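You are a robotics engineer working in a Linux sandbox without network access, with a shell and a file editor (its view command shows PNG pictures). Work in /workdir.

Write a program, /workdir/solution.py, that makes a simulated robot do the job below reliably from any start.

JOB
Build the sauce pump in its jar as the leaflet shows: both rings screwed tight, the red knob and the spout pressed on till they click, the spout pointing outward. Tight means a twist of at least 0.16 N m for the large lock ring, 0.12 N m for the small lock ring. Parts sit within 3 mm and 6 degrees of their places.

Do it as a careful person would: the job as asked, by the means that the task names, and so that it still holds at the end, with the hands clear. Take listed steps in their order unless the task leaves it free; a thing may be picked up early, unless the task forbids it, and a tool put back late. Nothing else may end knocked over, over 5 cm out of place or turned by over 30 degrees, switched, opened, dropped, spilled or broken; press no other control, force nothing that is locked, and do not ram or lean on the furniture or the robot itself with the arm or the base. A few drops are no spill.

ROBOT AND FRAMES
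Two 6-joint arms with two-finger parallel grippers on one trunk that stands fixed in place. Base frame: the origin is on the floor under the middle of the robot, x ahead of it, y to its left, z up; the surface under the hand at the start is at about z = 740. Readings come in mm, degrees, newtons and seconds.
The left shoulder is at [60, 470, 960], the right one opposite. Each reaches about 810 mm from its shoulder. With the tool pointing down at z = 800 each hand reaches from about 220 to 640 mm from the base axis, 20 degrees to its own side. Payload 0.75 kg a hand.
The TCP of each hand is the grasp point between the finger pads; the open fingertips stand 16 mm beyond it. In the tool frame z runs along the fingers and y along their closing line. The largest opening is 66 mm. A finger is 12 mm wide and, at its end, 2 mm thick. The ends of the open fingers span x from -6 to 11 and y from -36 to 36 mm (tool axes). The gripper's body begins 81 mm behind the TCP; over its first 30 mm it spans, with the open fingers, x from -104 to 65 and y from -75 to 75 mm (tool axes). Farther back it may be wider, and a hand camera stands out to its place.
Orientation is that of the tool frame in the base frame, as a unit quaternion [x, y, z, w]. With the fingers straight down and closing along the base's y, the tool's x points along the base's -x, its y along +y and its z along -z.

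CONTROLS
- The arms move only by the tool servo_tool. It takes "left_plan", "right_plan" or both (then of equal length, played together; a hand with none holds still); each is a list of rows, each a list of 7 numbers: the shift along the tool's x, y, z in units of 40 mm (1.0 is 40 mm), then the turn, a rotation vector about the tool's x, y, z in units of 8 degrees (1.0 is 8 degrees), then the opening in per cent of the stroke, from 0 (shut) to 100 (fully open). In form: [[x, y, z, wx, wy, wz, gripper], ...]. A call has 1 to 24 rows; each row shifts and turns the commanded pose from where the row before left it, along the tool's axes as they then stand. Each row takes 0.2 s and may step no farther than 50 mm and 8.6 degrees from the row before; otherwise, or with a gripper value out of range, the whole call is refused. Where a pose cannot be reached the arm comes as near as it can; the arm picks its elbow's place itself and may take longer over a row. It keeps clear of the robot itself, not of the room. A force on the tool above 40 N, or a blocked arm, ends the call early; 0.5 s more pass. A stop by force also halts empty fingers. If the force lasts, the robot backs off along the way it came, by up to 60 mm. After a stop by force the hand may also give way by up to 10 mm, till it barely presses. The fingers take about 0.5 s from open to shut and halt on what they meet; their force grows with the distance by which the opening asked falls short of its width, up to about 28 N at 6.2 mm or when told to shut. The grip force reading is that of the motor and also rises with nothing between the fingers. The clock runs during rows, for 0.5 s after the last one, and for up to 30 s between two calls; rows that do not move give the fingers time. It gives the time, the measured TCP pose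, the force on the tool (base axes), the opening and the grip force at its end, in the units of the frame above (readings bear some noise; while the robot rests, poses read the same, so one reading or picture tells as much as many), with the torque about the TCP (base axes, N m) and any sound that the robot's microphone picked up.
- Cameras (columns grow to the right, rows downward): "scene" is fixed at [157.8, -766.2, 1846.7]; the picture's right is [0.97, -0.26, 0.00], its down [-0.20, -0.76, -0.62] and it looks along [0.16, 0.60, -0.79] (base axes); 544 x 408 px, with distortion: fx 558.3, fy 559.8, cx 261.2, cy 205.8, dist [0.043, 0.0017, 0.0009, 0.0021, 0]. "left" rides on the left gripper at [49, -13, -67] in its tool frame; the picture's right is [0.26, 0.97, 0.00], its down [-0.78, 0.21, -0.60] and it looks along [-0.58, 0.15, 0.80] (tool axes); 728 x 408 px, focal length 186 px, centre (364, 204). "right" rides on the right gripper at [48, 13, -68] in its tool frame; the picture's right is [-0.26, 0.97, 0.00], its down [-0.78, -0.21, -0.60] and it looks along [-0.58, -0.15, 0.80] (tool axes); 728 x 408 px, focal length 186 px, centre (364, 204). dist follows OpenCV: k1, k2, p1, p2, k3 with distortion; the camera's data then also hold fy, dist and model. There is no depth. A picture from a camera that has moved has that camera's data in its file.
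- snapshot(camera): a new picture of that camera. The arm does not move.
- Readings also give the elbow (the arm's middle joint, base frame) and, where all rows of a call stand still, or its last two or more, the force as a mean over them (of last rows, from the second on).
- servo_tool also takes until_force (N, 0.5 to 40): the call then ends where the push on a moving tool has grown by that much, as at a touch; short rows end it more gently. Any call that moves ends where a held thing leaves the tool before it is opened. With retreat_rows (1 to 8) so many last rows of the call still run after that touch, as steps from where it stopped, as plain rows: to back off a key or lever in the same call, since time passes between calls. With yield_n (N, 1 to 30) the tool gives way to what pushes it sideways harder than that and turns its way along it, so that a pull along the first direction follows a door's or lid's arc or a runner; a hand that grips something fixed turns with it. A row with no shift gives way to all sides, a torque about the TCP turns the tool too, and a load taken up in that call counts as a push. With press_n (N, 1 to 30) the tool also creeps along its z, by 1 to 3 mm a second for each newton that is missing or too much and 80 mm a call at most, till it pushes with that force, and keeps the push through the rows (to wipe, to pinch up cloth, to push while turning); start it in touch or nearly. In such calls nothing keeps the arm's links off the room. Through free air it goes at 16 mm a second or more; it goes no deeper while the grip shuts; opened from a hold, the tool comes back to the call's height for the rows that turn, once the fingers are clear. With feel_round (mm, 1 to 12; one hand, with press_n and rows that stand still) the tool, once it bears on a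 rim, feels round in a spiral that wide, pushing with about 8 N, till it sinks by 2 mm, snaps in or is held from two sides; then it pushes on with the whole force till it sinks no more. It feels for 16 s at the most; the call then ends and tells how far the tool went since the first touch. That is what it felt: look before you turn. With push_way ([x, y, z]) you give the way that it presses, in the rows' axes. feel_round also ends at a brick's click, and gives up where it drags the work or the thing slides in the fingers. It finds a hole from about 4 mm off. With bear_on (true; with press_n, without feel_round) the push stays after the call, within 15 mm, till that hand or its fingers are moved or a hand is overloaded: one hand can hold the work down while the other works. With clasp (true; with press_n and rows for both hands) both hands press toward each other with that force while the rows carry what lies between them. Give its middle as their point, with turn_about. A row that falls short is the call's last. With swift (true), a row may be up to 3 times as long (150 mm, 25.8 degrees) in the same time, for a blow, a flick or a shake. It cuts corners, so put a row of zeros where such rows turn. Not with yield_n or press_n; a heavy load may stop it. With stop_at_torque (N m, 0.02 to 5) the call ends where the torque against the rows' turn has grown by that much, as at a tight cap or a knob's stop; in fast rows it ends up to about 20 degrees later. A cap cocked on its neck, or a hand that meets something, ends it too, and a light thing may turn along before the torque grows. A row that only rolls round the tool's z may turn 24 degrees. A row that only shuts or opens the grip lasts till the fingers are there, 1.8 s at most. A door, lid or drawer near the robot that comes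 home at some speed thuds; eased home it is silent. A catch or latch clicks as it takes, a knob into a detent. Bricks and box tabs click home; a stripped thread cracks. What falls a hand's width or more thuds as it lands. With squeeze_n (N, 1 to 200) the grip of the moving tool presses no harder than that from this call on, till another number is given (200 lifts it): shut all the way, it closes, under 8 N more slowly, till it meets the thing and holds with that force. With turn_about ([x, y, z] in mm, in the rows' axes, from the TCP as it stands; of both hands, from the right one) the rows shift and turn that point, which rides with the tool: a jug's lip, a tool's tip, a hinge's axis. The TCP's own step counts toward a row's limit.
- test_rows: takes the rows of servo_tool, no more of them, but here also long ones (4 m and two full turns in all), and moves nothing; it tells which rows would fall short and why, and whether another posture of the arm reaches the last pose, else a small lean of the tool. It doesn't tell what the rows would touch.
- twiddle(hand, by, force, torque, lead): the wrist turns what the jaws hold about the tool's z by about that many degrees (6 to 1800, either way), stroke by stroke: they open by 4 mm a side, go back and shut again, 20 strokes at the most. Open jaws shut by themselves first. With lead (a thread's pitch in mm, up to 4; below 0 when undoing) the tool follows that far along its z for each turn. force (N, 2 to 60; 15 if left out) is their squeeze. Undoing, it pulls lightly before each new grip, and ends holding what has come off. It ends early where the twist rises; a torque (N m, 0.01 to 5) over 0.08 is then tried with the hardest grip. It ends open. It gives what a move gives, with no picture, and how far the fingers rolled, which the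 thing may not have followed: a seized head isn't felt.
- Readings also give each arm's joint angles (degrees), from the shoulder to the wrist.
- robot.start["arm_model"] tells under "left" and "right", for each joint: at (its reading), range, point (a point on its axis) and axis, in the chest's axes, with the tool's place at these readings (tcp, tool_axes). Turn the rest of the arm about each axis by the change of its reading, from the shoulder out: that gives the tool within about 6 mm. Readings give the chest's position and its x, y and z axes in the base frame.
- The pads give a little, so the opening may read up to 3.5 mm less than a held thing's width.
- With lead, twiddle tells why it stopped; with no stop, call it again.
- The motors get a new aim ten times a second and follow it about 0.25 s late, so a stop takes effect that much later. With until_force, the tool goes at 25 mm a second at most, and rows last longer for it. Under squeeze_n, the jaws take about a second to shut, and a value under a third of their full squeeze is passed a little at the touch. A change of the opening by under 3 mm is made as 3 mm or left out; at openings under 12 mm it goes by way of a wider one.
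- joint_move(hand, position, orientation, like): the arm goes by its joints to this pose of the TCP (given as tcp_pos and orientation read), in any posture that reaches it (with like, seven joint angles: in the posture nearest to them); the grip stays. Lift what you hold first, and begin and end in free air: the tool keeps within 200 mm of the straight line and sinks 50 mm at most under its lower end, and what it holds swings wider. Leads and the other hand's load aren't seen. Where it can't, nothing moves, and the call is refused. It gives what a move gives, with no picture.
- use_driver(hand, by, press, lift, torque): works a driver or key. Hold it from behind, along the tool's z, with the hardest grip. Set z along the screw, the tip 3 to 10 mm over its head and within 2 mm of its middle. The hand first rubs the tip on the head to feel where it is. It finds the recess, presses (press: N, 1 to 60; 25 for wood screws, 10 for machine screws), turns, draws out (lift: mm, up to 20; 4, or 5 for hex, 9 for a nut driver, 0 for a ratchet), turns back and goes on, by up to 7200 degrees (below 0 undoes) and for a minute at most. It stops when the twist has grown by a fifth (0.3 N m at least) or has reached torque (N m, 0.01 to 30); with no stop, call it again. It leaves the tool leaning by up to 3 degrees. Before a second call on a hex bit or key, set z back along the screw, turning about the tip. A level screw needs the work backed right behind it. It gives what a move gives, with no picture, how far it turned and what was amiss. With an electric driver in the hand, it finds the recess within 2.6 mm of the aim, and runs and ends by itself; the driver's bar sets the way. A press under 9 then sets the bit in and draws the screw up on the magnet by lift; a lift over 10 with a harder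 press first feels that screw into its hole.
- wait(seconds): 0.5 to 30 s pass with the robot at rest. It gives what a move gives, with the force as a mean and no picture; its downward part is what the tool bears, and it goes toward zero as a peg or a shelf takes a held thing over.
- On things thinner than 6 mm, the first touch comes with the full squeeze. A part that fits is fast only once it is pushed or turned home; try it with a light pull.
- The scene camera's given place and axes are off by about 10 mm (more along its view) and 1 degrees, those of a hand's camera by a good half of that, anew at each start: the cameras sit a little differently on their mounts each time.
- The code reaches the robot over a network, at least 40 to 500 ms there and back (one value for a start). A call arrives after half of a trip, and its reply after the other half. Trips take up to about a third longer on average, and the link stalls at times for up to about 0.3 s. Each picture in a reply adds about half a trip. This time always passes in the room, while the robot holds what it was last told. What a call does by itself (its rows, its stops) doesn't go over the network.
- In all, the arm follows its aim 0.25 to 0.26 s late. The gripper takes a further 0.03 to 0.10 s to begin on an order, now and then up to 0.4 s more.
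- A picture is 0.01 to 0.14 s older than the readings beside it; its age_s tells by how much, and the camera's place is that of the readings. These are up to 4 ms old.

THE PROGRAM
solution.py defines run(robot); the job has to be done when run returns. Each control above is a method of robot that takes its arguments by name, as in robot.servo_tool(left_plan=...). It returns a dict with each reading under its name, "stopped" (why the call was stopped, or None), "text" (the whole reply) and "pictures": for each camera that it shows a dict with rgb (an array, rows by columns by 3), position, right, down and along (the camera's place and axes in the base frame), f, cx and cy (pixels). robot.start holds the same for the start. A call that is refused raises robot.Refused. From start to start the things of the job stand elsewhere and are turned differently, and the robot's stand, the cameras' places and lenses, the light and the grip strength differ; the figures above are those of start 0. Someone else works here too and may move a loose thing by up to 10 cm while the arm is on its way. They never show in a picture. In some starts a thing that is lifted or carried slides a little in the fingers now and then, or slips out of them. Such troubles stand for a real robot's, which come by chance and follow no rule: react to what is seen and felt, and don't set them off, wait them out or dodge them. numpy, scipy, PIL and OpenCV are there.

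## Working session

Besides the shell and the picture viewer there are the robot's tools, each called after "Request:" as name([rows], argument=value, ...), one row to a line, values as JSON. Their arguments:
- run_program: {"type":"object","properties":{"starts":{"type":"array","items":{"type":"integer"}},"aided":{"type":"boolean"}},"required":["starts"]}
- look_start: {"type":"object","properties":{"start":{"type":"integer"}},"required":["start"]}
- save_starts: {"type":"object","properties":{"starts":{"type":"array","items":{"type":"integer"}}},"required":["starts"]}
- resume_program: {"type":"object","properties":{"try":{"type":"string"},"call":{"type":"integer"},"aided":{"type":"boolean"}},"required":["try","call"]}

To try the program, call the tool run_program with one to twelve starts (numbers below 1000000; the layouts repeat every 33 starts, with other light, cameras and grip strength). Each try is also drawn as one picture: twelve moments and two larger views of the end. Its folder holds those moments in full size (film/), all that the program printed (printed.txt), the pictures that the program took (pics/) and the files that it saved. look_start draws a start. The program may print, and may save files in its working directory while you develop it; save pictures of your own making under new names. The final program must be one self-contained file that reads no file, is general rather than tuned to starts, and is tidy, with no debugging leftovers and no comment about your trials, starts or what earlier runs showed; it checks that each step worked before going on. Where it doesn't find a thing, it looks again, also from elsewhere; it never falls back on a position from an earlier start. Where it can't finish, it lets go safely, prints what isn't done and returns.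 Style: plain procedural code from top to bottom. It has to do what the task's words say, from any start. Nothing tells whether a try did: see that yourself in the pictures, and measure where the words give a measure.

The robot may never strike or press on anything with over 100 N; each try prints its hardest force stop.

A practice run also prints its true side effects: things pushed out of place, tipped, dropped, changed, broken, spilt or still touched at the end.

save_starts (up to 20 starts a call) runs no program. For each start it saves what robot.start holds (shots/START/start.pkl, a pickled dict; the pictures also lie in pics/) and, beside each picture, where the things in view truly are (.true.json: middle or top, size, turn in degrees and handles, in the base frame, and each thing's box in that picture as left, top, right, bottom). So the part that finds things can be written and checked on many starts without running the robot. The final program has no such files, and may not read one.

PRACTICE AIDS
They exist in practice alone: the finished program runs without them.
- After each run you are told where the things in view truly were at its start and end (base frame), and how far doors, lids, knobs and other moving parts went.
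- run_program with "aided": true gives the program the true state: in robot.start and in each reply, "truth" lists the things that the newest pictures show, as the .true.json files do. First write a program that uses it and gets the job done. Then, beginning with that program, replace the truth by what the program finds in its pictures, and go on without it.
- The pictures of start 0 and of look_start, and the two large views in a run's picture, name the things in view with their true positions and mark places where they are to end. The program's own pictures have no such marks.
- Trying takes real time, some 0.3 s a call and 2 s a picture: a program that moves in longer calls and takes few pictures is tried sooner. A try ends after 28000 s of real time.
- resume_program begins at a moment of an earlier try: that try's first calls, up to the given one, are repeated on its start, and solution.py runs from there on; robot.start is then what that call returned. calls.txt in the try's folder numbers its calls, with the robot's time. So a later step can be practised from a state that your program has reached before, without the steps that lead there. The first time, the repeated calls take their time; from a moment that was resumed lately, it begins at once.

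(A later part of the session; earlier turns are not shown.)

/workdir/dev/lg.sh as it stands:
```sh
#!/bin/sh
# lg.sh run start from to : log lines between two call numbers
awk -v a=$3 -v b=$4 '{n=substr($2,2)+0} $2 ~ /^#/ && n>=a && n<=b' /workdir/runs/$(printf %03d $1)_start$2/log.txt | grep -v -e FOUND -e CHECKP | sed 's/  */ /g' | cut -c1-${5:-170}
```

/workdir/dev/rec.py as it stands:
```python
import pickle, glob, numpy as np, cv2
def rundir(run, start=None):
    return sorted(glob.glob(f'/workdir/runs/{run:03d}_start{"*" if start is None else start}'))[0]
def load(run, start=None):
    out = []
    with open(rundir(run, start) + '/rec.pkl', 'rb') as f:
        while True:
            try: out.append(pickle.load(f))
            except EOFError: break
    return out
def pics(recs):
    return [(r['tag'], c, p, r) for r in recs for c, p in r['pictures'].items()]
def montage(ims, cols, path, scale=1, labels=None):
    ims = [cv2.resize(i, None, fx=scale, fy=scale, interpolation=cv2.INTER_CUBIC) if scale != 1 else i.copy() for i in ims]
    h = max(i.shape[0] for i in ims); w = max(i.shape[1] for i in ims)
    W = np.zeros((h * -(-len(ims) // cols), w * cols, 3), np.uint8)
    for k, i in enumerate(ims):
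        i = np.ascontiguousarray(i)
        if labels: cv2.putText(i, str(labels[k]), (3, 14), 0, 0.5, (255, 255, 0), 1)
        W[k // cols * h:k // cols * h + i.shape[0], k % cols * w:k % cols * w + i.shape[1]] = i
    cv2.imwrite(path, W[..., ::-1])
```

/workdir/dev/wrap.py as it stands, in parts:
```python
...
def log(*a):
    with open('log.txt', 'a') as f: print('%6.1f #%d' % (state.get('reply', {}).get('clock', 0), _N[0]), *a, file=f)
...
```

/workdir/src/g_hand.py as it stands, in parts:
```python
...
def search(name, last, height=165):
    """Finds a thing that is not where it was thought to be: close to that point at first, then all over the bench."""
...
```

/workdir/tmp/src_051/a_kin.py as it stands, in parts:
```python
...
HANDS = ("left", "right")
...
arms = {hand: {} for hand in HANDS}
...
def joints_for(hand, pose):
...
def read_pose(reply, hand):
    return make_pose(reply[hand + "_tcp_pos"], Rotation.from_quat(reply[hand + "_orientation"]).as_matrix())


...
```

Request:
run_program(starts=[200,203,175,182,184,176], aided=true)

```text
start 200: the program ran to its end; ended at 824 s after 494 calls; force stops 0; side effects: none; picture: runs/052_start200/film.png
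truly, at the start (base frame, mm): pump jar middle [420.0, -275.0, 796.0], turned 0.0 degrees; pump body middle [630.0, 218.0, 806.0], turned -119.0 degrees; large valve ball middle [310.0, -124.0, 749.0], turned 103.0 degrees; small valve ball middle [382.0, -4.0, 747.0], turned 173.0 degrees; pump spring middle [499.0, 367.0, 762.0], turned -110.0 degrees; piston rod middle [443.0, 363.0, 798.0], turned 122.0 degrees; pump lid middle [487.0, 206.0, 751.0], turned -99.0 degrees; guide bush middle [365.0, 114.0, 751.0], turned 23.0 degrees; portion collar middle [388.0, 170.0, 745.0], turned 94.0 degrees; portion collar middle [481.0, -184.0, 745.0], turned 86.0 degrees; large lock ring middle [555.0, 41.0, 754.0], turned 54.0 degrees; small lock ring middle [617.0, -54.0, 747.0], turned -78.0 degrees; plunger knob middle [434.0, 62.0, 751.0], turned -109.0 degrees; pump spout middle [487.0, -93.0, 751.0], turned -33.0 degrees; drying block middle [605.0, -170.0, 750.0], turned -90.0 degrees
truly, at the end (base frame, mm): pump jar middle [420.0, -275.0, 796.0], turned 0.0 degrees; pump body middle [421.0, -276.0, 822.0], turned 0.0 degrees; pump spring middle [359.0, -265.0, 874.0], turned -71.0 degrees; piston rod middle [443.0, 363.0, 798.0], turned 122.0 degrees; pump lid middle [487.0, 206.0, 751.0], turned -99.0 degrees; guide bush middle [365.0, 114.0, 751.0], turned 23.0 degrees; portion collar middle [388.0, 170.0, 745.0], turned 94.0 degrees; portion collar middle [481.0, -184.0, 745.0], turned 86.0 degrees; large lock ring middle [555.0, 41.0, 754.0], turned 54.0 degrees; small lock ring middle [617.0, -54.0, 747.0], turned -78.0 degrees; plunger knob middle [434.0, 62.0, 751.0], turned -109.0 degrees; pump spout middle [487.0, -93.0, 751.0], turned -33.0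 degrees; end knob middle [440.0, 480.0, 750.0], turned 90.0 degrees; wooden grip middle [530.0, 460.0, 780.0], turned 90.0 degrees; heat guard middle [460.0, 570.0, 747.0], turned 90.0 degrees; knurled nut middle [395.0, 700.0, 747.0], turned 90.0 degrees
the spring does not go in
the spring does not go in
the spring does not go in
the spring does not go in
the spring does not show in its place
the spring cannot be picked up
Stopped (too many mishaps). Not fitted: spring, rod, lid, bush, large ring, small ring, first collar, second collar, spout, knob.

start 203: the program ran to its end; ended at 1086 s after 660 calls; force stops 0; side effects: none; picture: runs/052_start203/film.png
truly, at the start (base frame, mm): pump jar middle [485.0, -20.0, 796.0], turned -90.0 degrees; pump body middle [605.0, 146.0, 806.0], turned -76.0 degrees; large valve ball middle [550.0, -37.0, 749.0], turned -169.0 degrees; small valve ball middle [284.0, -218.0, 747.0], turned -153.0 degrees; pump spring middle [629.0, -48.0, 762.0], turned 132.0 degrees; piston rod middle [506.0, 286.0, 798.0], turned 59.0 degrees; pump lid middle [357.0, 162.0, 751.0], turned -75.0 degrees; guide bush middle [512.0, 144.0, 751.0], turned -2.0 degrees; portion collar middle [506.0, -300.0, 745.0], turned -42.0 degrees; portion collar middle [343.0, -3.0, 745.0], turned -89.0 degrees; large lock ring middle [420.0, -219.0, 754.0], turned -95.0 degrees; small lock ring middle [403.0, -139.0, 747.0], turned -172.0 degrees; plunger knob middle [312.0, -73.0, 751.0], turned 172.0 degrees; pump spout middle [732.0, -300.0, 751.0], turned -138.0 degrees; drying block middle [606.0, -195.0, 750.0], turned -89.0 degrees; wooden grip middle [480.0, 410.0, 780.0], turned 90.0 degrees
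truly, at the end (base frame, mm): pump jar middle [315.0, -17.0, 796.0], turned -89.0 degrees; pump body middle [316.0, -16.0, 822.0], turned -89.0 degrees; piston rod middle [319.0, 6.0, 897.0], turned 31.0 degrees; pump lid middle [316.0, -16.0, 857.0], turned -89.0 degrees; guide bush middle [369.0, 201.0, 751.0], turned 53.0 degrees; portion collar middle [506.0, -300.0, 745.0], turned -42.0 degrees; portion collar middle [347.0, -220.0, 745.0], turned -179.0 degrees; large lock ring middle [420.0, -219.0, 754.0], turned -95.0 degrees; small lock ring middle [403.0, -139.0, 747.0], turned -172.0 degrees; plunger knob middle [347.0, -296.0, 751.0], turned -173.0 degrees; pump spout middle [732.0, -300.0, 751.0], turned -138.0 degrees; end knob middle [390.0, 430.0, 750.0], turned 90.0 degrees; wooden grip middle [480.0, 410.0, 780.0], turned 90.0 degrees; heat guard middle [410.0, 520.0, 747.0], turned 90.0 degrees; knurled nut middle [345.0, 650.0, 747.0], turned 90.0 degrees; three-armed stem middle [562.0, 510.0, 812.0], turned -90.0 degrees
the jar is not where it was
the bush does not go in
the bush does not go in
the bush does not go in
the bush does not go in
the bush does not go in
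the bush does not go in
Stopped (too many mishaps). Not fitted: bush, large ring, small ring, first collar, second collar, spout, knob.

start 175: the program ran to its end; ended at 966 s after 618 calls; force stops 0; side effects: none; picture: runs/052_start175/film.png
truly, at the start (base frame, mm): pump jar middle [462.0, -30.0, 796.0], turned -81.0 degrees; pump body middle [606.0, 221.0, 806.0], turned 4.0 degrees; large valve ball middle [341.0, 37.0, 749.0], turned -103.0 degrees; small valve ball middle [474.0, -150.0, 747.0], turned 42.0 degrees; pump spring middle [541.0, 123.0, 762.0], turned -122.0 degrees; piston rod middle [525.0, 320.0, 798.0], turned 118.0 degrees; pump lid middle [428.0, 170.0, 751.0], turned 71.0 degrees; guide bush middle [608.0, -31.0, 751.0], turned 93.0 degrees; portion collar middle [438.0, -227.0, 745.0], turned 76.0 degrees; portion collar middle [302.0, 230.0, 745.0], turned -9.0 degrees; large lock ring middle [332.0, -193.0, 754.0], turned 173.0 degrees; small lock ring middle [545.0, -359.0, 747.0], turned 40.0 degrees; plunger knob middle [290.0, 69.0, 751.0], turned 176.0 degrees; pump spout middle [633.0, -244.0, 751.0], turned -96.0 degrees; wooden grip middle [480.0, 410.0, 780.0], turned 90.0 degrees; end knob middle [390.0, 430.0, 750.0], turned 90.0 degrees
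truly, at the end (base frame, mm): pump jar middle [330.0, 3.0, 796.0], turned -83.0 degrees; pump body middle [331.0, 2.0, 822.0], turned -83.0 degrees; small valve ball middle [296.0, -8.0, 763.0], turned -157.0 degrees; pump spring middle [541.0, 123.0, 762.0], turned -122.0 degrees; piston rod middle [525.0, 320.0, 798.0], turned 118.0 degrees; pump lid middle [428.0, 170.0, 751.0], turned 71.0 degrees; guide bush middle [608.0, -31.0, 751.0], turned 93.0 degrees; portion collar middle [438.0, -227.0, 745.0], turned 76.0 degrees; portion collar middle [302.0, 230.0, 745.0], turned -9.0 degrees; large lock ring middle [332.0, -193.0, 754.0], turned 173.0 degrees; small lock ring middle [545.0, -359.0, 747.0], turned 40.0 degrees; plunger knob middle [356.0, 302.0, 751.0], turned -169.0 degrees; pump spout middle [633.0, -244.0, 751.0], turned -96.0 degrees; wooden grip middle [480.0, 410.0, 780.0], turned 90.0 degrees; drying block middle [555.0, -220.0, 750.0], turned -90.0 degrees
the small ball does not show in its place
the small ball is not to be seen
the small ball is not to be seen
the small ball is not to be seen
the small ball is not to be seen
the small ball is not to be seen
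Stopped (too many mishaps). Not fitted: small ball, spring, rod, lid, bush, large ring, small ring, first collar, second collar, spout, knob.

start 182: the program ran to its end; ended at 992 s after 576 calls; force stops 2, the hardest at 47 N; side effects: none; picture: runs/052_start182/film.png
truly, at the start (base frame, mm): pump jar middle [491.0, 133.0, 796.0], turned -152.0 degrees; pump body middle [577.0, 412.0, 806.0], turned -123.0 degrees; large valve ball middle [312.0, 53.0, 749.0], turned 59.0 degrees; small valve ball middle [454.0, -24.0, 767.0], turned -75.0 degrees; pump spring middle [552.0, 271.0, 762.0], turned 38.0 degrees; piston rod middle [488.0, 379.0, 798.0], turned 92.0 degrees; pump lid middle [297.0, 376.0, 751.0], turned -86.0 degrees; guide bush middle [260.0, 188.0, 751.0], turned 133.0 degrees; portion collar middle [399.0, -22.0, 745.0], turned 118.0 degrees; portion collar middle [296.0, -12.0, 745.0], turned -58.0 degrees; large lock ring middle [382.0, -98.0, 754.0], turned -84.0 degrees; small lock ring middle [390.0, -165.0, 747.0], turned -110.0 degrees; plunger knob middle [301.0, -206.0, 751.0], turned -173.0 degrees; pump spout middle [631.0, -214.0, 751.0], turned -136.0 degrees; drying block middle [492.0, -74.0, 750.0], turned -68.0 degrees
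truly, at the end (base frame, mm): pump jar middle [306.0, 99.0, 796.0], turned -151.0 degrees; pump body middle [307.0, 99.0, 822.0], turned -150.0 degrees; pump lid middle [400.0, 289.0, 751.0], turned 151.0 degrees; guide bush middle [260.0, 188.0, 751.0], turned 133.0 degrees; portion collar middle [399.0, -22.0, 745.0], turned 118.0 degrees; portion collar middle [296.0, -12.0, 745.0], turned -58.0 degrees; large lock ring middle [382.0, -98.0, 754.0], turned -84.0 degrees; small lock ring middle [390.0, -165.0, 747.0], turned -110.0 degrees; plunger knob middle [301.0, -206.0, 751.0], turned -173.0 degrees; pump spout middle [631.0, -214.0, 751.0], turned -136.0 degrees; wooden grip middle [430.0, 510.0, 780.0], turned 90.0 degrees; end knob middle [340.0, 530.0, 750.0], turned 90.0 degrees; three-armed stem middle [512.0, 610.0, 812.0], turned -90.0 degrees; drip tray middle [490.0, -635.0, 750.0], turned -90.0 degrees; drying block middle [490.0, -74.0, 750.0], turned -67.0 degrees; terrine mould middle [600.0, -635.0, 770.0], turned -90.0 degrees
the spring does not go in
the spring does not go in
the lid does not go in
the lid does not go in
stopped in row 4 (left hand): the held thing left the tool; the commanded pose is now the measured one
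stopped in row 3 (left hand): the force on the tool passed its limit at 41 N (the readings are from after the stop); the commanded pose is now the measured one
stopped in row 3 (left hand): the force on the tool passed its limit at 47 N (the readings are from after the stop); the commanded pose is now the measured one
the lid does not go in
Stopped (too many mishaps). Not fitted: lid, bush, large ring, small ring, first collar, second collar, spout, knob.

start 184: the program ran to its end; ended at 1036 s after 603 calls; force stops 0; side effects: none; picture: runs/052_start184/film.png
truly, at the start (base frame, mm): pump jar middle [487.0, -128.0, 796.0], turned -85.0 degrees; pump body middle [340.0, 134.0, 806.0], turned -144.0 degrees; large valve ball middle [652.0, -373.0, 749.0], turned -119.0 degrees; small valve ball middle [322.0, -140.0, 747.0], turned 180.0 degrees; pump spring middle [505.0, 189.0, 762.0], turned -172.0 degrees; piston rod middle [558.0, 133.0, 798.0], turned 52.0 degrees; pump lid middle [560.0, 49.0, 751.0], turned 180.0 degrees; guide bush middle [418.0, -1.0, 751.0], turned 60.0 degrees; portion collar middle [642.0, -47.0, 745.0], turned 140.0 degrees; portion collar middle [335.0, -51.0, 745.0], turned -36.0 degrees; large lock ring middle [356.0, -365.0, 754.0], turned -84.0 degrees; small lock ring middle [625.0, -158.0, 747.0], turned -48.0 degrees; plunger knob middle [458.0, -387.0, 751.0], turned 86.0 degrees; pump spout middle [338.0, -215.0, 751.0], turned 11.0 degrees; drying block middle [555.0, -320.0, 750.0], turned -90.0 degrees; wooden grip middle [480.0, 310.0, 780.0], turned 90.0 degrees
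truly, at the end (base frame, mm): pump jar middle [318.0, -27.0, 796.0], turned -73.0 degrees; pump body middle [319.0, -25.0, 822.0], turned -73.0 degrees; piston rod middle [311.0, 3.0, 896.0], turned 36.0 degrees; pump lid middle [466.0, -159.0, 751.0], turned -150.0 degrees; guide bush middle [314.0, 288.0, 751.0], turned 150.0 degrees; portion collar middle [642.0, -47.0, 745.0], turned 140.0 degrees; portion collar middle [421.0, -311.0, 745.0], turned -96.0 degrees; large lock ring middle [356.0, -365.0, 754.0], turned -84.0 degrees; small lock ring middle [625.0, -158.0, 747.0], turned -48.0 degrees; plunger knob middle [458.0, -387.0, 751.0], turned 86.0 degrees; pump spout middle [338.0, -215.0, 751.0], turned 11.0 degrees; wooden grip middle [480.0, 310.0, 780.0], turned 90.0 degrees; three-armed stem middle [562.0, 410.0, 812.0], turned -90.0 degrees; drying block middle [555.0, -320.0, 750.0], turned -90.0 degrees; rosette board middle [500.0, 620.0, 754.0], turned -90.0 degrees
the right hand does not get to its place
the lid does not go in
the lid does not go in
the lid does not go in
the lid does not go in
the lid does not go in
Stopped (too many mishaps). Not fitted: lid, bush, large ring, small ring, first collar, second collar, spout, knob.

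start 176: the program ran to its end; ended at 1100 s after 523 calls; force stops 3, the hardest at 40 N; side effects: none; picture: runs/052_start176/film.png
truly, at the start (base frame, mm): pump jar middle [426.0, -29.0, 796.0], turned 90.0 degrees; pump body middle [576.0, 72.0, 806.0], turned -137.0 degrees; large valve ball middle [580.0, -35.0, 749.0], turned -102.0 degrees; small valve ball middle [627.0, -232.0, 747.0], turned 134.0 degrees; pump spring middle [490.0, 253.0, 762.0], turned 31.0 degrees; piston rod middle [535.0, 306.0, 798.0], turned 83.0 degrees; pump lid middle [399.0, 137.0, 751.0], turned 11.0 degrees; guide bush middle [416.0, 244.0, 751.0], turned -157.0 degrees; portion collar middle [319.0, -146.0, 745.0], turned -135.0 degrees; portion collar middle [296.0, -76.0, 745.0], turned 107.0 degrees; large lock ring middle [367.0, -285.0, 754.0], turned -175.0 degrees; small lock ring middle [651.0, -165.0, 747.0], turned -169.0 degrees; plunger knob middle [306.0, 18.0, 751.0], turned 119.0 degrees; pump spout middle [510.0, -309.0, 758.0], turned -58.0 degrees; drying block middle [524.0, -247.0, 750.0], turned -84.0 degrees
truly, at the end (base frame, mm): pump jar middle [337.0, 32.0, 796.0], turned 91.0 degrees; pump body middle [337.0, 31.0, 822.0], turned -89.0 degrees; pump spring middle [353.0, 16.0, 794.0], turned 72.0 degrees; piston rod middle [535.0, 306.0, 798.0], turned 83.0 degrees; pump lid middle [313.0, 289.0, 751.0], turned -89.0 degrees; guide bush middle [416.0, 244.0, 751.0], turned -157.0 degrees; portion collar middle [319.0, -146.0, 745.0], turned -135.0 degrees; portion collar middle [393.0, -192.0, 745.0], turned 47.0 degrees; large lock ring middle [367.0, -285.0, 754.0], turned -175.0 degrees; small lock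 ring middle [651.0, -165.0, 747.0], turned -169.0 degrees; plunger knob middle [303.0, -222.0, 751.0], turned 58.0 degrees; pump spout middle [510.0, -309.0, 758.0], turned -58.0 degrees; drying block middle [524.0, -247.0, 750.0], turned -84.0 degrees
the spring does not go in
the spring is not where it was set down
the spring does not show in its place
stopped in row 24 (left hand): the force on the tool passed its limit at 40 N (the readings are from after the stop); the commanded pose is now the measured one
stopped in row 23 (right hand): the force on the tool passed its limit at 40 N (the readings are from after the stop); the commanded pose is now the measured one
stopped in row 24 (left hand): the force on the tool passed its limit at 40 N (the readings are from after the stop); the commanded pose is now the measured one
Stopped (too many mishaps). Not fitted: spring, rod, lid, bush, large ring, small ring, first collar, second collar, spout, knob.
```

```bash
cd /workdir; for s in 200 203 175 182 184 176; do echo == $s; awk '/INJECTED/{k=1} k&&/INJECTED|pump |TROUBLE|found|SEARCH/{print; n++} n>7{exit}' runs/052_start$s/log.txt | sed 's/  */ /g' | cut -c1-140; done; cat dev/moved.py | head -20
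```

```text
== 200
 274.6 #158 INJECTED SHIFT 14 [ 418.68 -278.09 739.59] yaw -0.9 tilt 0.0
 321.8 #191 pump [ 402.46 -290.58 758.27] yaw -13.3 tilt 0.0 moved [-6.07 -1.89 1.23] share 0.17 n 133
 321.8 #191 pump [ 402.36 -290.64 758.44] yaw -13.3 tilt 0.0 moved [-0.08 -0.09 0.17] share 0.16 n 132
 323.5 #193 pump [ 401.26 -291.29 756.85] yaw -13.1 tilt 0.0 moved [-0.92 -0.89 -0.19] share 0.17 n 212
 323.5 #193 pump [ 401.03 -291.3 756.79] yaw -13.1 tilt 0.0 moved [-0.23 -0.06 -0.05] share 0.17 n 212
 352.4 #205 pump [ 399.06 -290.63 756.33] yaw -13.8 tilt 0.0 moved [-2.06 0.21 -0.71] share 0.17 n 112
 352.4 #205 pump [ 399.03 -290.6 756.23] yaw -13.9 tilt 0.0 moved [-0.04 0.02 -0.1 ] share 0.17 n 113
 354.1 #207 pump [ 399.34 -290.63 756.04] yaw -13.9 tilt 0.0 moved [ 0.31 0.05 -1. ] share 0.17 n 187
== 203
 274.6 #162 INJECTED SHIFT 45 [314.89 -23.54 739.26] yaw 87.9 tilt 0.0
 292.5 #175 pump [323.36 -67.88 756.65] yaw -100.1 tilt 0.0 moved [-0.48 -1.46 0.34] share 0.15 n 125
 292.5 #175 pump [323.27 -67.76 756.7 ] yaw -100.1 tilt 0.0 moved [-0.1 -0.11 0.05] share 0.14 n 125
 294.3 #177 pump [324.36 -67.92 757.15] yaw -100.0 tilt 0.0 moved [-0.03 1.1 0.84] share 0.09 n 192
 294.3 #177 TROUBLE the jar is not where it was
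 310.9 #189 SEARCH jar [322.71 -66.7 797.81]
 321.1 #197 found 0.25296121412224354 [315.45 -22.63 741.58] yaw 89.3 tilt 0.0
 331.2 #205 pump [316.09 -23.76 756.61] yaw -91.5 tilt 0.0 moved [ 0.17 -0.08 0.3 ] share 0.46 n 474
== 175
 285.3 #163 INJECTED SHIFT 14 [331.54 -0.86 739.54] yaw 96.9 tilt 0.0
 303.9 #177 pump [324.03 -1.63 758.51] yaw -98.7 tilt 0.0 moved [-4.83 3.92 1.43] share 0.24 n 108
 303.9 #177 pump [324.04 -1.6 758.54] yaw -98.8 tilt 0.0 moved [-0.03 0.01 0.03] share 0.25 n 108
 305.3 #179 pump [324.31 -0.56 757. ] yaw -98.7 tilt 0.0 moved [-1.06 0.11 -0.08] share 0.22 n 169
 305.3 #179 pump [324.47 -0.32 756.7 ] yaw -98.4 tilt 0.0 moved [-0.26 0.12 -0.3 ] share 0.23 n 169
 314.6 #187 pump [323.44 -0.66 757.09] yaw -100.4 tilt 0.0 moved [ 0.49 -0.97 0.01] share 0.27 n 151
 314.6 #187 pump [323.38 -0.68 757.12] yaw -100.5 tilt 0.0 moved [ 0.02 -0.06 0.03] share 0.28 n 151
 314.6 #187 TROUBLE the small ball does not show in its place
== 182
 283.2 #166 INJECTED SHIFT 14 [307.44 96.56 739.32] yaw 28.0 tilt 0.0
 298.9 #178 pump [317.25 102.32 756.29] yaw -151.7 tilt 0.0 moved [ 0.76 7.41 -0.46] share 0.24 n 125
 298.9 #178 pump [317.3 102.18 756.08] yaw -151.7 tilt 0.0 moved [ 0.02 0.14 -0.21] share 0.26 n 126
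 300.3 #180 pump [317.11 102. 756.37] yaw -152.0 tilt 0.0 moved [ 0.26 0.07 -0.38] share 0.25 n 248
 300.3 #180 pump [317.06 101.94 756.21] yaw -152.1 tilt 0.0 moved [ 0.07 0.03 -0.16] share 0.26 n 248
 325.7 #189 pump [319.57 102.89 755.96] yaw -152.4 tilt 0.0 moved [-2.67 0.34 -0.79] share 0.27 n 134
 325.7 #189 pump [319.45 102.8 755.83] yaw -152.4 tilt 0.0 moved [ 0.15 0.02 -0.13] share 0.28 n 134
 327.2 #191 pump [319.32 102.72 755.99] yaw -152.5 tilt 0.0 moved [ 0.15 0.01 -0.75] share 0.25 n 255
== 184
 328.0 #196 INJECTED SHIFT 14 [329.15 -12.21 741.41] yaw 93.6 tilt 0.0
 348.7 #211 pump [340.51 -14.45 756.75] yaw -76.4 tilt 0.0 moved [ 3.56 -3.04 0.21] share 0.19 n 86
 348.7 #211 pump [340.07 -14.28 756.68] yaw -76.3 tilt 0.0 moved [-0.26 -0.39 -0.07] share 0.25 n 85
 350.3 #213 pump [339.87 -14.34 756.4 ] yaw -76.2 tilt 0.0 moved [ 0.01 -0.2 -0.14] share 0.23 n 174
 350.3 #213 pump [339.93 -14.35 756.37] yaw -76.2 tilt 0.0 moved [ 0.03 0.05 -0.03] share 0.23 n 173
 380.7 #230 pump [335.21 -11.99 755.02] yaw -74.7 tilt 0.0 moved [-3.42 -4.02 -1.52] share 0.35 n 111
 380.7 #230 pump [335.23 -11.96 754.83] yaw -74.5 tilt 0.0 moved [-0.02 0.03 -0.18] share 0.36 n 111
 396.1 #242 pump [335.36 -11.62 756.47] yaw -73.4 tilt 0.0 moved [-0.29 0.21 -0.07] share 0.28 n 102
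== 176
 357.2 #181 INJECTED SHIFT 25 [319.11 56.16 738.6 ] yaw 89.7 tilt 0.0
 374.9 #193 pump [346.28 41.74 756.48] yaw -78.9 tilt 0.0 moved [1.82 6.17 0.06] share 0.15 n 138
 374.9 #193 pump [346.4 41.53 756.46] yaw -78.8 tilt 0.0 moved [ 0.23 0.08 -0.02] share 0.14 n 137
 377.3 #195 pump [346.58 41.03 756.87] yaw -78.5 tilt 0.0 moved [0.53 0.08 0.45] share 0.15 n 212
 377.3 #195 pump [346.56 40.97 756.91] yaw -78.2 tilt 0.0 moved [ 0.05 -0.02 0.04] share 0.16 n 211
 389.6 #204 pump [345.96 38.15 756.53] yaw -76.8 tilt 0.0 moved [ 2.64 -1.17 0.11] share 0.14 n 145
 389.6 #204 pump [345.84 38.07 756.56] yaw -76.7 tilt 0.0 moved [ 0.05 -0.14 0.03] share 0.14 n 145
 392.1 #206 pump [345.23 38.06 756.59] yaw -76.3 tilt 0.0 moved [-0.14 -0.59 0.17] share 0.15 n 221
"""moved.py runs : things that moved while not held"""
from rec import *
import sys
for run in map(int,sys.argv[1:]):
  for d in sorted(glob.glob('../runs/%03d_start*'%run)):
    s=int(d.split('start')[-1]); R=load(run,s); last={}; out=[]
    for r in R:
        for t in r.get('truth') or []:
            n=t['name']; c=np.array(t['centre'],float)
            if 'collar' in n: continue
            if n in last and np.hypot(*(c-last[n])[:2])>15 and abs(c[2]-last[n][2])<2 and c[2]<830 and not any(a['load'] for a in r['arms'].values()) and 'slide'!=r['tag']: out.append('%s %.0fmm #%d %s'%(n,np.linalg.norm(c-last[n]),r['n'],r['tag']))
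            last[n]=c
    print(run,s,len(R),out[:6])
```

```bash
cd /workdir/dev; python3 moved.py 38 42 43 44 45 47 49 50 51 52 2>&1 | grep -v "\[\]" | cut -c1-220
```

```text
38 100 588 ['large lock ring 73mm #305 pick large ring']
42 101 726 ['pump jar 63mm #97 park body']
44 113 735 ['pump jar 56mm #138 park body']
44 116 589 ['small lock ring 81mm #364 pick small ring']
45 112 589 ['plunger knob 48mm #50 pick knob', 'plunger knob 19mm #51 pick knob', 'plunger knob 25mm #52 search knob']
45 114 707 ['pump lid 53mm #265 pick lid', 'pump lid 26mm #266 pick lid']
47 122 658 ['plunger knob 68mm #50 pick knob']
50 138 799 ['pump spring 65mm #319 pick spring']
51 168 689 ['pump jar 20mm #145 search jar', 'pump jar 25mm #146 search jar', 'pump jar 24mm #147 search jar', 'pump jar 21mm #148 search jar', 'pump jar 23mm #149 search jar', 'pump jar 19mm #150 search jar']
52 176 524 ['pump jar 24mm #332 pick spring', 'pump body 24mm #332 pick spring', 'pump spring 24mm #332 pick spring', 'pump jar 24mm #335 pick spring', 'pump body 22mm #335 pick spring', 'pump spring 22mm #335 pick sprin
52 184 604 ['pump jar 21mm #302 pick lid', 'pump body 22mm #302 pick lid', 'large valve ball 27mm #302 pick lid', 'pump spring 27mm #302 pick lid']
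```

```bash
cd /workdir; dev/lg.sh 51 168 100 175 130 | grep -v -e "in hand" -e settled -e refit -e width | head -50; cd dev; cat > t84.py <<'EOF'
from offl import *
for run,s,a,b in ((51,168,128,153),(44,113,130,142),(42,101,90,100)):
    R=load(run,s); print(run,s)
    for n in range(a,b):
        r=R[n]; T={t['name']:t for t in r.get('truth') or []}
        if 'clock' in r: print('  ',n,r['tag'],r['clock'],np.round(r['left_tcp_pos']),np.round(r['right_tcp_pos']),T.get('pump jar',{}).get('centre'))
EOF
python3 t84.py
```

```text
 183.5 #101 set [ 360.26 -209.97 739.39] yaw -15.0 tilt 0.1 [0.4 0. 3.9]
 186.1 #104 sighted small ball share 0.56 colour 1.00
 186.1 #104 truth small ball [347.0, -212.0, 747.0] yaw -77.0 tilt 19
 186.1 #104 STATION [294. 48. 740.26] ['second collar'] right
 186.1 #104 PICK second collar right cost 6.9 [304.64 20.8 757.75] yaw 135.0 tilt 165.0 [0. 0. 0.]
 192.0 #106 sighted second collar share 0.51 colour 0.95
 192.0 #106 truth second collar [291.0, 24.0, 745.0] yaw 158.0 tilt 0
 193.3 #108 sighted second collar share 0.51 colour 0.92
 193.3 #108 truth second collar [291.0, 24.0, 745.0] yaw 158.0 tilt 0
 199.0 #114 PARK second collar [ 270. -120. 740.01] yaw 45.0 tilt 0.0
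 206.5 #119 set [ 270.21 -120.04 741.16] yaw 44.7 tilt 0.3 [-0.8 -0.7 6.8]
 209.1 #122 sighted second collar share 0.40 colour 0.87
 209.1 #122 truth second collar [259.0, -122.0, 745.0] yaw -137.0 tilt 0
 209.1 #122 STATION [294. 48. 740.26] [] right
 209.1 #122 SLIDE right [-233.98 19.27 -0. ] [483.32 29.79 845.13] yaw -104.5 tilt 156.0
 214.9 #124 sighted jar share 0.35 colour 0.44
 214.9 #124 truth jar [517.0, 24.0, 796.0] yaw 75.0 tilt 0
 214.9 #124 SEARCH jar [527.98 28.73 796.26]
 228.9 #133 found 0.23154885527211236 [527.88 28.77 739.99] yaw 75.8 tilt 0.0
 228.9 #133 truth jar [517.0, 24.0, 796.0] yaw 75.0 tilt 0
 232.9 #134 swinging [array([-0.04, -0.32, 1.48, -0.35, -0.71, 0.08])]
 233.9 #135 swung [array([-0.04, -0.28, 1.43, -0.35, -0.7 , 0.07])]
 244.8 #143 slid 0.00 [ 3.51 -2.57 -1.14] force [-4.98 0.41 9. ] read [ -0.5 -5.1 -11.5] 2.9
 246.3 #144 slid 0.09 [-5.04 1.4 0.79] force [-4.46 0.02 9. ] read [14.1 10.2 -7.3] 2.9
 247.9 #145 slid 0.18 [-6.27 1.48 0.71] force [-5.21 0.23 9. ] read [12.3 6.8 -7.9] 2.9
 249.5 #146 slid 0.27 [-2.14 -2. 0.86] force [-6.15 0.46 9. ] read [ 9.5 4.7 -8.9] 2.9
 250.9 #147 slid 0.36 [ 0.16 -2.11 0.87] force [-6.47 0.16 9. ] read [10.9 7.8 -8.2] 2.9
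 252.3 #148 slid 0.45 [-0.24 -2.08 1.15] force [-6.45 -0.16 9. ] read [10.4 7.3 -7.7] 2.9
 253.7 #149 slid 0.55 [ 1.45 -2.54 1.06] force [-6.48 -0.47 9. ] read [ 9.7 7.2 -8.3] 2.9
 255.1 #150 slid 0.64 [-0.73 -1.77 1.09] force [-6.27 -0.85 9. ] read [ 9.4 7. -8.1] 2.9
 256.5 #151 slid 0.73 [-1.43 -2.02 1. ] force [-6.38 -1.12 9. ] read [ 8.5 6.4 -9. ] 2.9
 257.9 #152 slid 0.82 [ 1.04 -3.39 1.11] force [-6.59 -1.42 9. ] read [ 8. 7.6 -9. ] 2.9
 259.4 #153 slid 0.91 [-0.2 -2.49 0.95] force [-6.43 -1.93 9. ] read [ 8.1 7.9 -9.5] 2.9
 260.8 #154 slid 1.00 [-0.79 -2.2 0.97] force [-6.46 -2.3 9. ] read [ 7.2 7.3 -9.5] 2.9
 261.8 #155 slid 1.00 [-0.28 -2.21 0.98] force [-6.58 -2.63 9. ] read [ 6.8 4. -10.6] 2.9
 265.8 #159 sighted jar share 0.32 colour 0.45
 265.8 #159 truth jar [284.0, 50.0, 796.0] yaw 75.0 tilt 0
 265.8 #159 SEARCH jar [294.14 50.77 796.01]
 280.1 #168 found 0.1988154542798904 [294.18 51.75 740.32] yaw 75.3 tilt 0.0
 280.1 #168 truth jar [284.0, 50.0, 796.0] yaw 75.0 tilt 0
 280.1 #168 PICK body left cost 5.2 [506.08 240.34 868.41] yaw 108.7 tilt 180.0 [0. 0. 0.]
 292.9 #170 sighted body share 0.52 colour 0.90
 292.9 #170 truth body [526.0, 247.0, 806.0] yaw 18.0 tilt 0
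 294.2 #172 sighted body share 0.50 colour 0.86
 294.2 #172 truth body [526.0, 247.0, 806.0] yaw 18.0 tilt 0
51 168
   128 search jar 223.5 [531. 115. 904.] [ 290. -409. 1004.] [517.0, 24.0, 796.0]
   130 search jar 226.7 [433.  12. 902.] [ 290. -410. 1004.] [517.0, 24.0, 796.0]
   132 search jar 228.9 [511.  41. 904.] [ 290. -410. 1004.] [517.0, 24.0, 796.0]
   134 search jar 232.9 [ 298.  397. 1007.] [ 290. -410. 1004.] [517.0, 24.0, 796.0]
   135 search jar 233.9 [ 297.  397. 1007.] [ 290. -410. 1004.] [517.0, 24.0, 796.0]
   136 search jar 237.4 [ 297.  397. 1007.] [475.  18. 883.] [517.0, 24.0, 796.0]
   137 search jar 238.6 [ 297.  397. 1006.] [472.  16. 859.] [517.0, 24.0, 796.0]
   138 search jar 239.8 [ 297.  397. 1006.] [475.  19. 844.] [517.0, 24.0, 796.0]
   139 search jar 240.8 [ 297.  397. 1006.] [474.  17. 835.] [517.0, 24.0, 796.0]
   140 search jar 241.8 [ 296.  397. 1006.] [473.  18. 831.] [517.0, 24.0, 796.0]
   141 search jar 242.8 [ 296.  397. 1006.] [474.  19. 837.] [517.0, 24.0, 796.0]
   142 search jar 243.8 [ 296.  397. 1006.] [474.  19. 837.] [517.0, 24.0, 796.0]
   143 search jar 244.8 [ 296.  397. 1006.] [471.  22. 838.] [513.0, 27.0, 797.0]
   144 search jar 246.3 [ 296.  398. 1006.] [458.  20. 836.] [502.0, 26.0, 796.0]
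   145 search jar 247.9 [ 296.  398. 1006.] [438.  21. 836.] [482.0, 28.0, 796.0]
   146 search jar 249.5 [ 296.  398. 1006.] [413.  26. 836.] [457.0, 33.0, 796.0]
   147 search jar 250.9 [ 296.  398. 1006.] [389.  28. 837.] [433.0, 36.0, 796.0]
   148 search jar 252.3 [ 296.  398. 1006.] [369.  29. 836.] [412.0, 38.0, 796.0]
   149 search jar 253.7 [ 296.  398. 1006.] [346.  31. 837.] [389.0, 41.0, 796.0]
   150 search jar 255.1 [ 296.  398. 1006.] [328.  32. 837.] [370.0, 42.0, 796.0]
   151 search jar 256.5 [ 296.  398. 1007.] [308.  34. 837.] [350.0, 44.0, 796.0]
   152 search jar 257.9 [ 296.  398. 1007.] [284.  37. 837.] [326.0, 47.0, 796.0]
44 113
   130 park body 296.9 [378. 336. 898.] [ 303. -398. 1006.] [318.0, 12.0, 796.0]
   132 park body 300.5 [376. 338. 885.] [ 303. -398. 1006.] [318.0, 12.0, 796.0]
   133 park body 302.1 [375. 338. 876.] [ 303. -398. 1006.] [318.0, 12.0, 796.0]
   134 park body 303.8 [375. 337. 870.] [ 303. -398. 1006.] [318.0, 12.0, 796.0]
   135 park body 305.6 [375. 338. 870.] [ 303. -398. 1006.] [318.0, 12.0, 796.0]
   136 park body 307.8 [376. 336. 914.] [ 303. -398. 1006.] [318.0, 12.0, 796.0]
   138 park body 311.5 [258. 111. 906.] [ 303. -398. 1007.] [365.0, -18.0, 796.0]
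   140 park body 315.1 [355.  92. 908.] [ 302. -398. 1007.] [372.0, -23.0, 796.0]
42 101
   90 park body 204.8 [ 292.  397. 1005.] [333. -94. 883.] [420.0, -275.0, 796.0]
   91 park body 206.1 [ 292.  397. 1005.] [333. -95. 875.] [420.0, -275.0, 796.0]
   92 park body 207.6 [ 292.  397. 1005.] [333. -95. 868.] [420.0, -275.0, 796.0]
   93 park body 209.1 [ 292.  397. 1005.] [333. -95. 867.] [420.0, -275.0, 796.0]
   94 park body 211.0 [ 292.  397. 1005.] [334. -94. 915.] [420.0, -275.0, 796.0]
   96 park body 213.9 [ 292.  398. 1005.] [337. -95. 987.] [420.0, -275.0, 796.0]
   97 park body 216.4 [ 292.  398. 1006.] [ 328. -322.  911.] [483.0, -268.0, 796.0]
   99 park body 219.4 [ 292.  398. 1006.] [ 341. -234.  904.] [483.0, -268.0, 796.0]
```

```bash
cd /workdir; python3 - <<'EOF'
import glob,re
import numpy as np
leg=[];bad=[]
for d in sorted(glob.glob('runs/0[45]*_start*')):
    if int(d[5:8])<45: continue
    try: L=open(d+'/log.txt').read().splitlines()
    except: continue
    lastn=-1; last=''; H=[]; inj=0
    for i,l in enumerate(L):
        if re.search(r'# ?\d+ +(PICK|SCREW|PRESS)',l): last=' '.join(l.split()[2:5])
        if 'INJECTED SHIFT' in l: inj=1
        m=re.search(r'#(\d+) +pump .*share (\S+) n (\d+)',l)
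        if m and int(m[1])!=lastn:
            lastn=int(m[1]); s=float(m[2]); n=int(m[3])
            if n<=30: continue
            if len(H)>=2:
                e=(round(s/np.median(H[-5:]),2),s,n,d[5:],m[1],last)
                if inj: 
                    bad.append(e); inj+=1
                    if inj>2: break
                    continue
                leg.append(e)
            H.append(s)
print(len(leg))
for o in sorted(leg)[:24]: print(*o)
print()
for o in bad: print(*o)
EOF
```

```text
1152
0.18 0.06 321 051_start170 501 SCREW small ring
0.21 0.07 314 051_start170 476 SCREW small ring
0.21 0.07 323 051_start170 490 SCREW small ring
0.35 0.17 74 051_start168 236 PICK small ball
0.38 0.18 182 051_start168 239 PICK small ball
0.39 0.17 174 047_start124 367 PICK lid left
0.52 0.27 138 047_start124 293 PICK spring right
0.57 0.24 217 049_start124 381 SCREW large ring
0.57 0.31 201 049_start128 418 PICK bush right
0.59 0.35 186 049_start141 351 PICK lid left
0.6 0.24 397 051_start168 387 PICK large ring
0.6 0.31 141 047_start124 242 PICK large ball
0.6 0.31 299 049_start128 420 PICK bush right
0.6 0.34 278 050_start135 256 PICK large ball
0.61 0.3 191 047_start124 217 PICK body left
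0.63 0.22 389 045_start114 470 PICK small ring
0.63 0.24 259 051_start168 413 SCREW large ring
0.63 0.33 562 050_start133 396 PICK large ring
0.64 0.28 202 050_start137 376 PICK large ring
0.64 0.3 188 050_start134 539 PICK large ring
0.64 0.34 218 045_start112 346 SCREW large ring
0.64 0.36 187 049_start130 360 PICK lid left
0.65 0.26 457 051_start153 610 PICK spout right
0.65 0.28 472 049_start131 522 SCREW small ring

0.47 0.24 108 052_start175 177 PICK small ball
0.43 0.22 169 052_start175 179 PICK small ball
0.39 0.15 138 052_start176 193 PICK spring left
0.39 0.15 212 052_start176 195 PICK spring left
0.52 0.24 125 052_start182 178 PICK spring left
0.54 0.25 248 052_start182 180 PICK spring left
0.42 0.19 86 052_start184 211 PICK spring left
0.51 0.23 174 052_start184 213 PICK spring left
0.37 0.17 133 052_start200 191 PICK spring right
0.37 0.17 212 052_start200 193 PICK spring right
0.35 0.15 125 052_start203 175 PICK small ball
0.21 0.09 192 052_start203 177 PICK small ball
```

```bash
cd /workdir; dev/lg.sh 51 168 225 252 140 | grep -v -e settled -e width; cd dev; python3 show.py 51 168 236 239 | tail -3
```

```text
 367.2 #226 refit small ball [ 358.95 -209.55 740.28] yaw -15.0 tilt 0.0 moved [-0.14 -0.52 0.32] share 0.51 n 18
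 367.2 #226 sighted small ball share 0.51 colour 1.00
 367.2 #226 truth small ball [347.0, -212.0, 747.0] yaw -77.0 tilt 19
 368.5 #228 refit small ball [ 359.34 -209.41 740.46] yaw -15.0 tilt 0.0 moved [0.33 0.23 0.18] share 0.56 n 19
 368.5 #228 sighted small ball share 0.56 colour 1.00
 368.5 #228 truth small ball [347.0, -212.0, 747.0] yaw -77.0 tilt 19
 374.1 #234 in hand small ball [-0.12 0.04 -0.01] [-0. -0.05 0. ] share 0.38 n 16
 377.8 #236 in hand small ball [ 0.01 0.06 -0.27] [-0.01 0.04 -0. ] share 0.25 n 16
 377.8 #236 pump [291.69 51.36 755.64] yaw 76.1 tilt 0.0 moved [-1.9 3.23 -0.37] share 0.17 n 74
 377.8 #236 pump [291.66 51.35 755.65] yaw 76.1 tilt 0.0 moved [-0.02 0.02 0. ] share 0.18 n 74
 379.6 #237 swinging [array([-0.06, 0.64, -2.31, -0.05, 0.51, -0.06])]
 380.6 #238 swung [array([-0.04, 0.8 , -2.21, -0.06, 0.82, -0.05])]
 380.6 #239 in hand small ball [ 0.01 0.04 -0.18] [-0.01 0.02 -0. ] share 0.26 n 16
 380.6 #239 pump [293.17 51.55 757.98] yaw 76.1 tilt 0.0 moved [ 0.56 -1.41 1.97] share 0.18 n 182
 380.6 #239 pump [293.39 51.52 757.98] yaw 76.0 tilt 0.0 moved [ 0.02 -0.23 -0. ] share 0.18 n 182
 383.9 #242 GATE small ball 132.0 err [-2.01 0.55 4.07] tilt 17 lean 13
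 390.2 #245 swinging [array([-0.27, -0.03, 1.63, -0.21, -1.11, -0.09])]
 391.2 #246 swung [array([-0.28, 0. , 1.6 , -0.21, -1.12, -0.1 ])]
 394.9 #249 pump [295.31 52.07 754.27] yaw 75.1 tilt 0.0 moved [ 1.01 -1.73 -1.74] share 0.45 n 148
 394.9 #249 pump [295.32 52.06 754.1 ] yaw 75.0 tilt 0.0 moved [-0.01 -0.02 -0.17] share 0.45 n 149
 394.9 #249 INSIDE small ball [-1.58 -1.42]
 394.9 #249 truth small ball [295.0, 86.0, 848.0] yaw -43.0 tilt 68
 394.9 #249 PICK spring left cost 6.8 [617.44 339.14 785.46] yaw 165.0 tilt 168.0 [0. 0. 0.]
 399.7 #251 refit spring [618.54 339.2 740.24] yaw 0.0 tilt 0.0 moved [ 0.77 0.15 -0.04] share 0.33 n 101
 399.7 #251 sighted spring share 0.33 colour 0.64
 399.7 #251 truth spring [610.0, 334.0, 762.0] yaw -87.0 tilt 0
```

View /workdir/tmp/o.png

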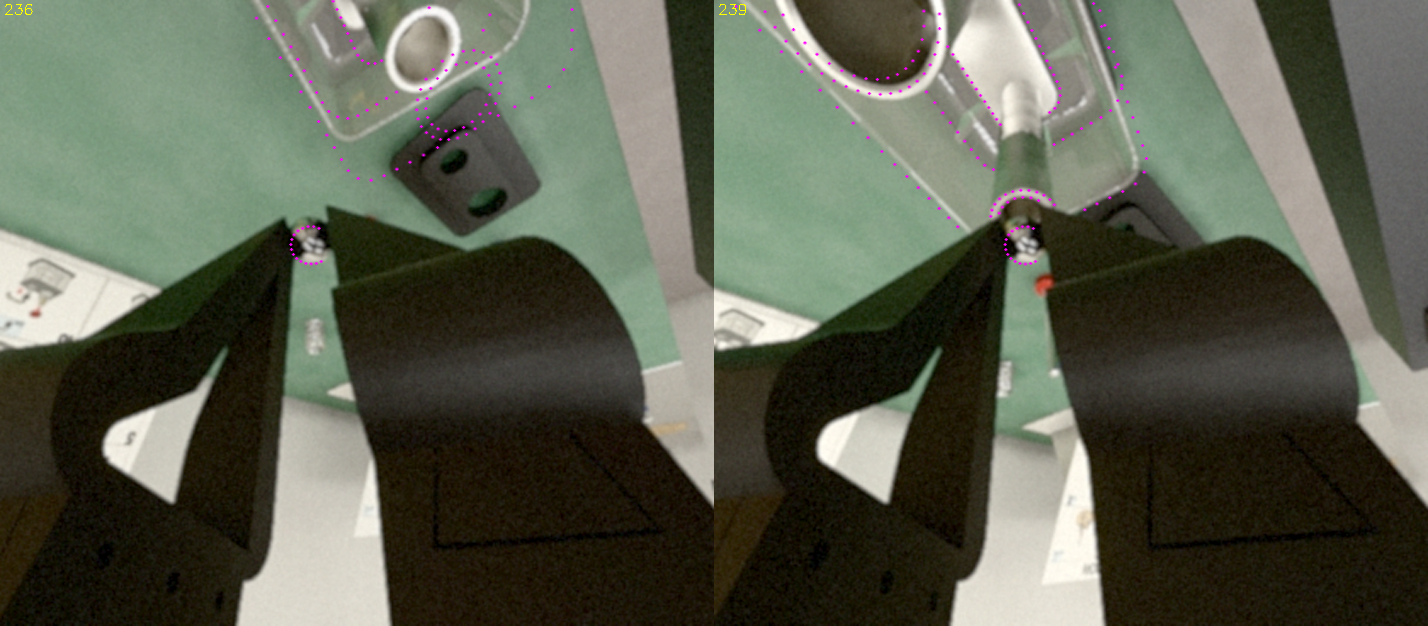

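```bash
cd /workdir/dev; cat > t85.py <<'EOF'
from offl import *
R=load(51,168)
for n in range(233,243):
    r=R[n]
    if 'clock' in r:
        for h in HANDS: arms[h].update(r['arms'][h])
        print(n,r['clock'],r['right_tcp_pos'],r['right_orientation'],r['right_joint angles'],np.degrees(joints_for('right',read_pose(r,'right'))).round(1),[ (t['centre']) for t in r['truth'] if 'small valve' in t['name']], r['text'][:0], 'lag',np.degrees(r['arms']['right']['lag']).round(1))
    else:
        for h,p in r['pictures'].items(): print(n,h,{k:v for k,v in p.items() if k!='rgb'})
print(np.degrees(arms['right']['offsets']).round(1)); print(R[235]['text'][:300])
EOF
python3 t85.py | cut -c1-330
```

```text
233 374.1 [356.9, -219.9, 784.9] [0.093, 0.988, -0.056, 0.109] [47.2, 25.1, 0.0, 114.3, -21.7, 40.3, 74.5] [ 47.2  25.  114.4 -21.8  40.2  74.7] [[349.0, -211.0, 775.0]]  lag [-0.2 -1.2 -0.4  0.1  0.  -0.5]
234 right {'position': array([ 300.2, -191.2,  840.1]), 'right': array([ 0.43,  0.9 , -0.03]), 'down': array([ 0.58, -0.25,  0.77]), 'along': array([ 0.69, -0.35, -0.63]), 'f': 185.9, 'cx': 364.0, 'cy': 204.0, 'age_s': 0.121}
235 377.8 [347.9, 61.7, 920.3] [-0.515, 0.854, 0.001, 0.069] [62.9, 57.7, 0.0, 23.1, -4.1, 92.5, 0.3] [62.9 57.  24.2 -4.1 91.9  0.4] [[345.0, 81.0, 935.0]]  lag [-0.2 -1.2 -0.2  0.1  0.1 -0.3]
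236 right {'position': array([308.2,  22. , 983.5]), 'right': array([-0.73,  0.68, -0.03]), 'down': array([0.47, 0.54, 0.7 ]), 'along': array([ 0.5 ,  0.5 , -0.71]), 'f': 185.9, 'cx': 364.0, 'cy': 204.0, 'age_s': 0.109}
237 379.6 [295.8, 66.5, 912.1] [-0.523, 0.849, 0.001, 0.072] [67.9, 47.8, 0.0, 43.6, -4.9, 81.8, 5.0] [67.9 47.8 43.6 -4.8 81.9  5. ] [[287.0, 77.0, 905.0]]  lag [-0.2 -1.9  0.3  0.2 -0.5 -0.2]
238 380.6 [296.5, 67.9, 914.5] [-0.523, 0.849, 0.004, 0.076] [67.9, 47.8, 0.0, 43.2, -4.9, 81.8, 5.0] [67.9 47.6 43.5 -4.8 81.6  5. ] [[288.0, 79.0, 909.0]]  lag [-0.2 -1.9  0.3  0.2 -0.5 -0.2]
239 right {'position': array([256.6,  25.4, 975.5]), 'right': array([-0.75,  0.67, -0.04]), 'down': array([0.45, 0.54, 0.71]), 'along': array([ 0.49,  0.51, -0.71]), 'f': 185.9, 'cx': 364.0, 'cy': 204.0, 'age_s': 0.112}
240 381.9 [300.9, 71.1, 920.5] [-0.52, 0.85, 0.008, 0.082] [67.7, 48.4, 0.0, 41.0, -4.9, 82.5, 5.0] [67.6 48.3 41.2 -4.8 82.4  5. ] [[293.0, 83.0, 915.0]]  lag [-0.2 -1.4 -0.5  0.1  0.1 -0.2]
241 382.9 [300.7, 71.5, 914.4] [-0.52, 0.85, 0.009, 0.085] [67.7, 48.2, 0.0, 42.6, -4.9, 80.9, 5.1] [67.7 48.  43.  -5.  80.6  5.2] [[293.0, 83.0, 909.0]]  lag [-0.1 -1.1 -0.6  0.1  0.1 -0.3]
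242 383.9 [300.5, 71.1, 908.8] [-0.52, 0.85, 0.009, 0.083] [67.6, 48.2, 0.0, 43.7, -4.9, 79.8, 5.2] [67.7 48.1 43.8 -4.9 79.8  5.3] [[293.0, 83.0, 904.0]]  lag [-0.2 -0.8 -1.   0.2  0.4 -0.4]
[-0.7 -0.1  0.   3.4 -4.   1.4]
clock: 377.8
left_tcp_pos: [294.1, 396.2, 1007.9]
left_orientation: [-0.008, 1.0, -0.005, -0.014]
left_wrist_force: [1.6, -1.0, -0.2]
left_moment: [-0.02, -0.06, -0.01]
left_grip_width: 46.6
left_finger_force: 0.1
left_joint angles: [16.6, -19.7, 0.0, 120.2, 1.0, 80.8, 17.3]
left_elbow: [16.9, 483.1
```

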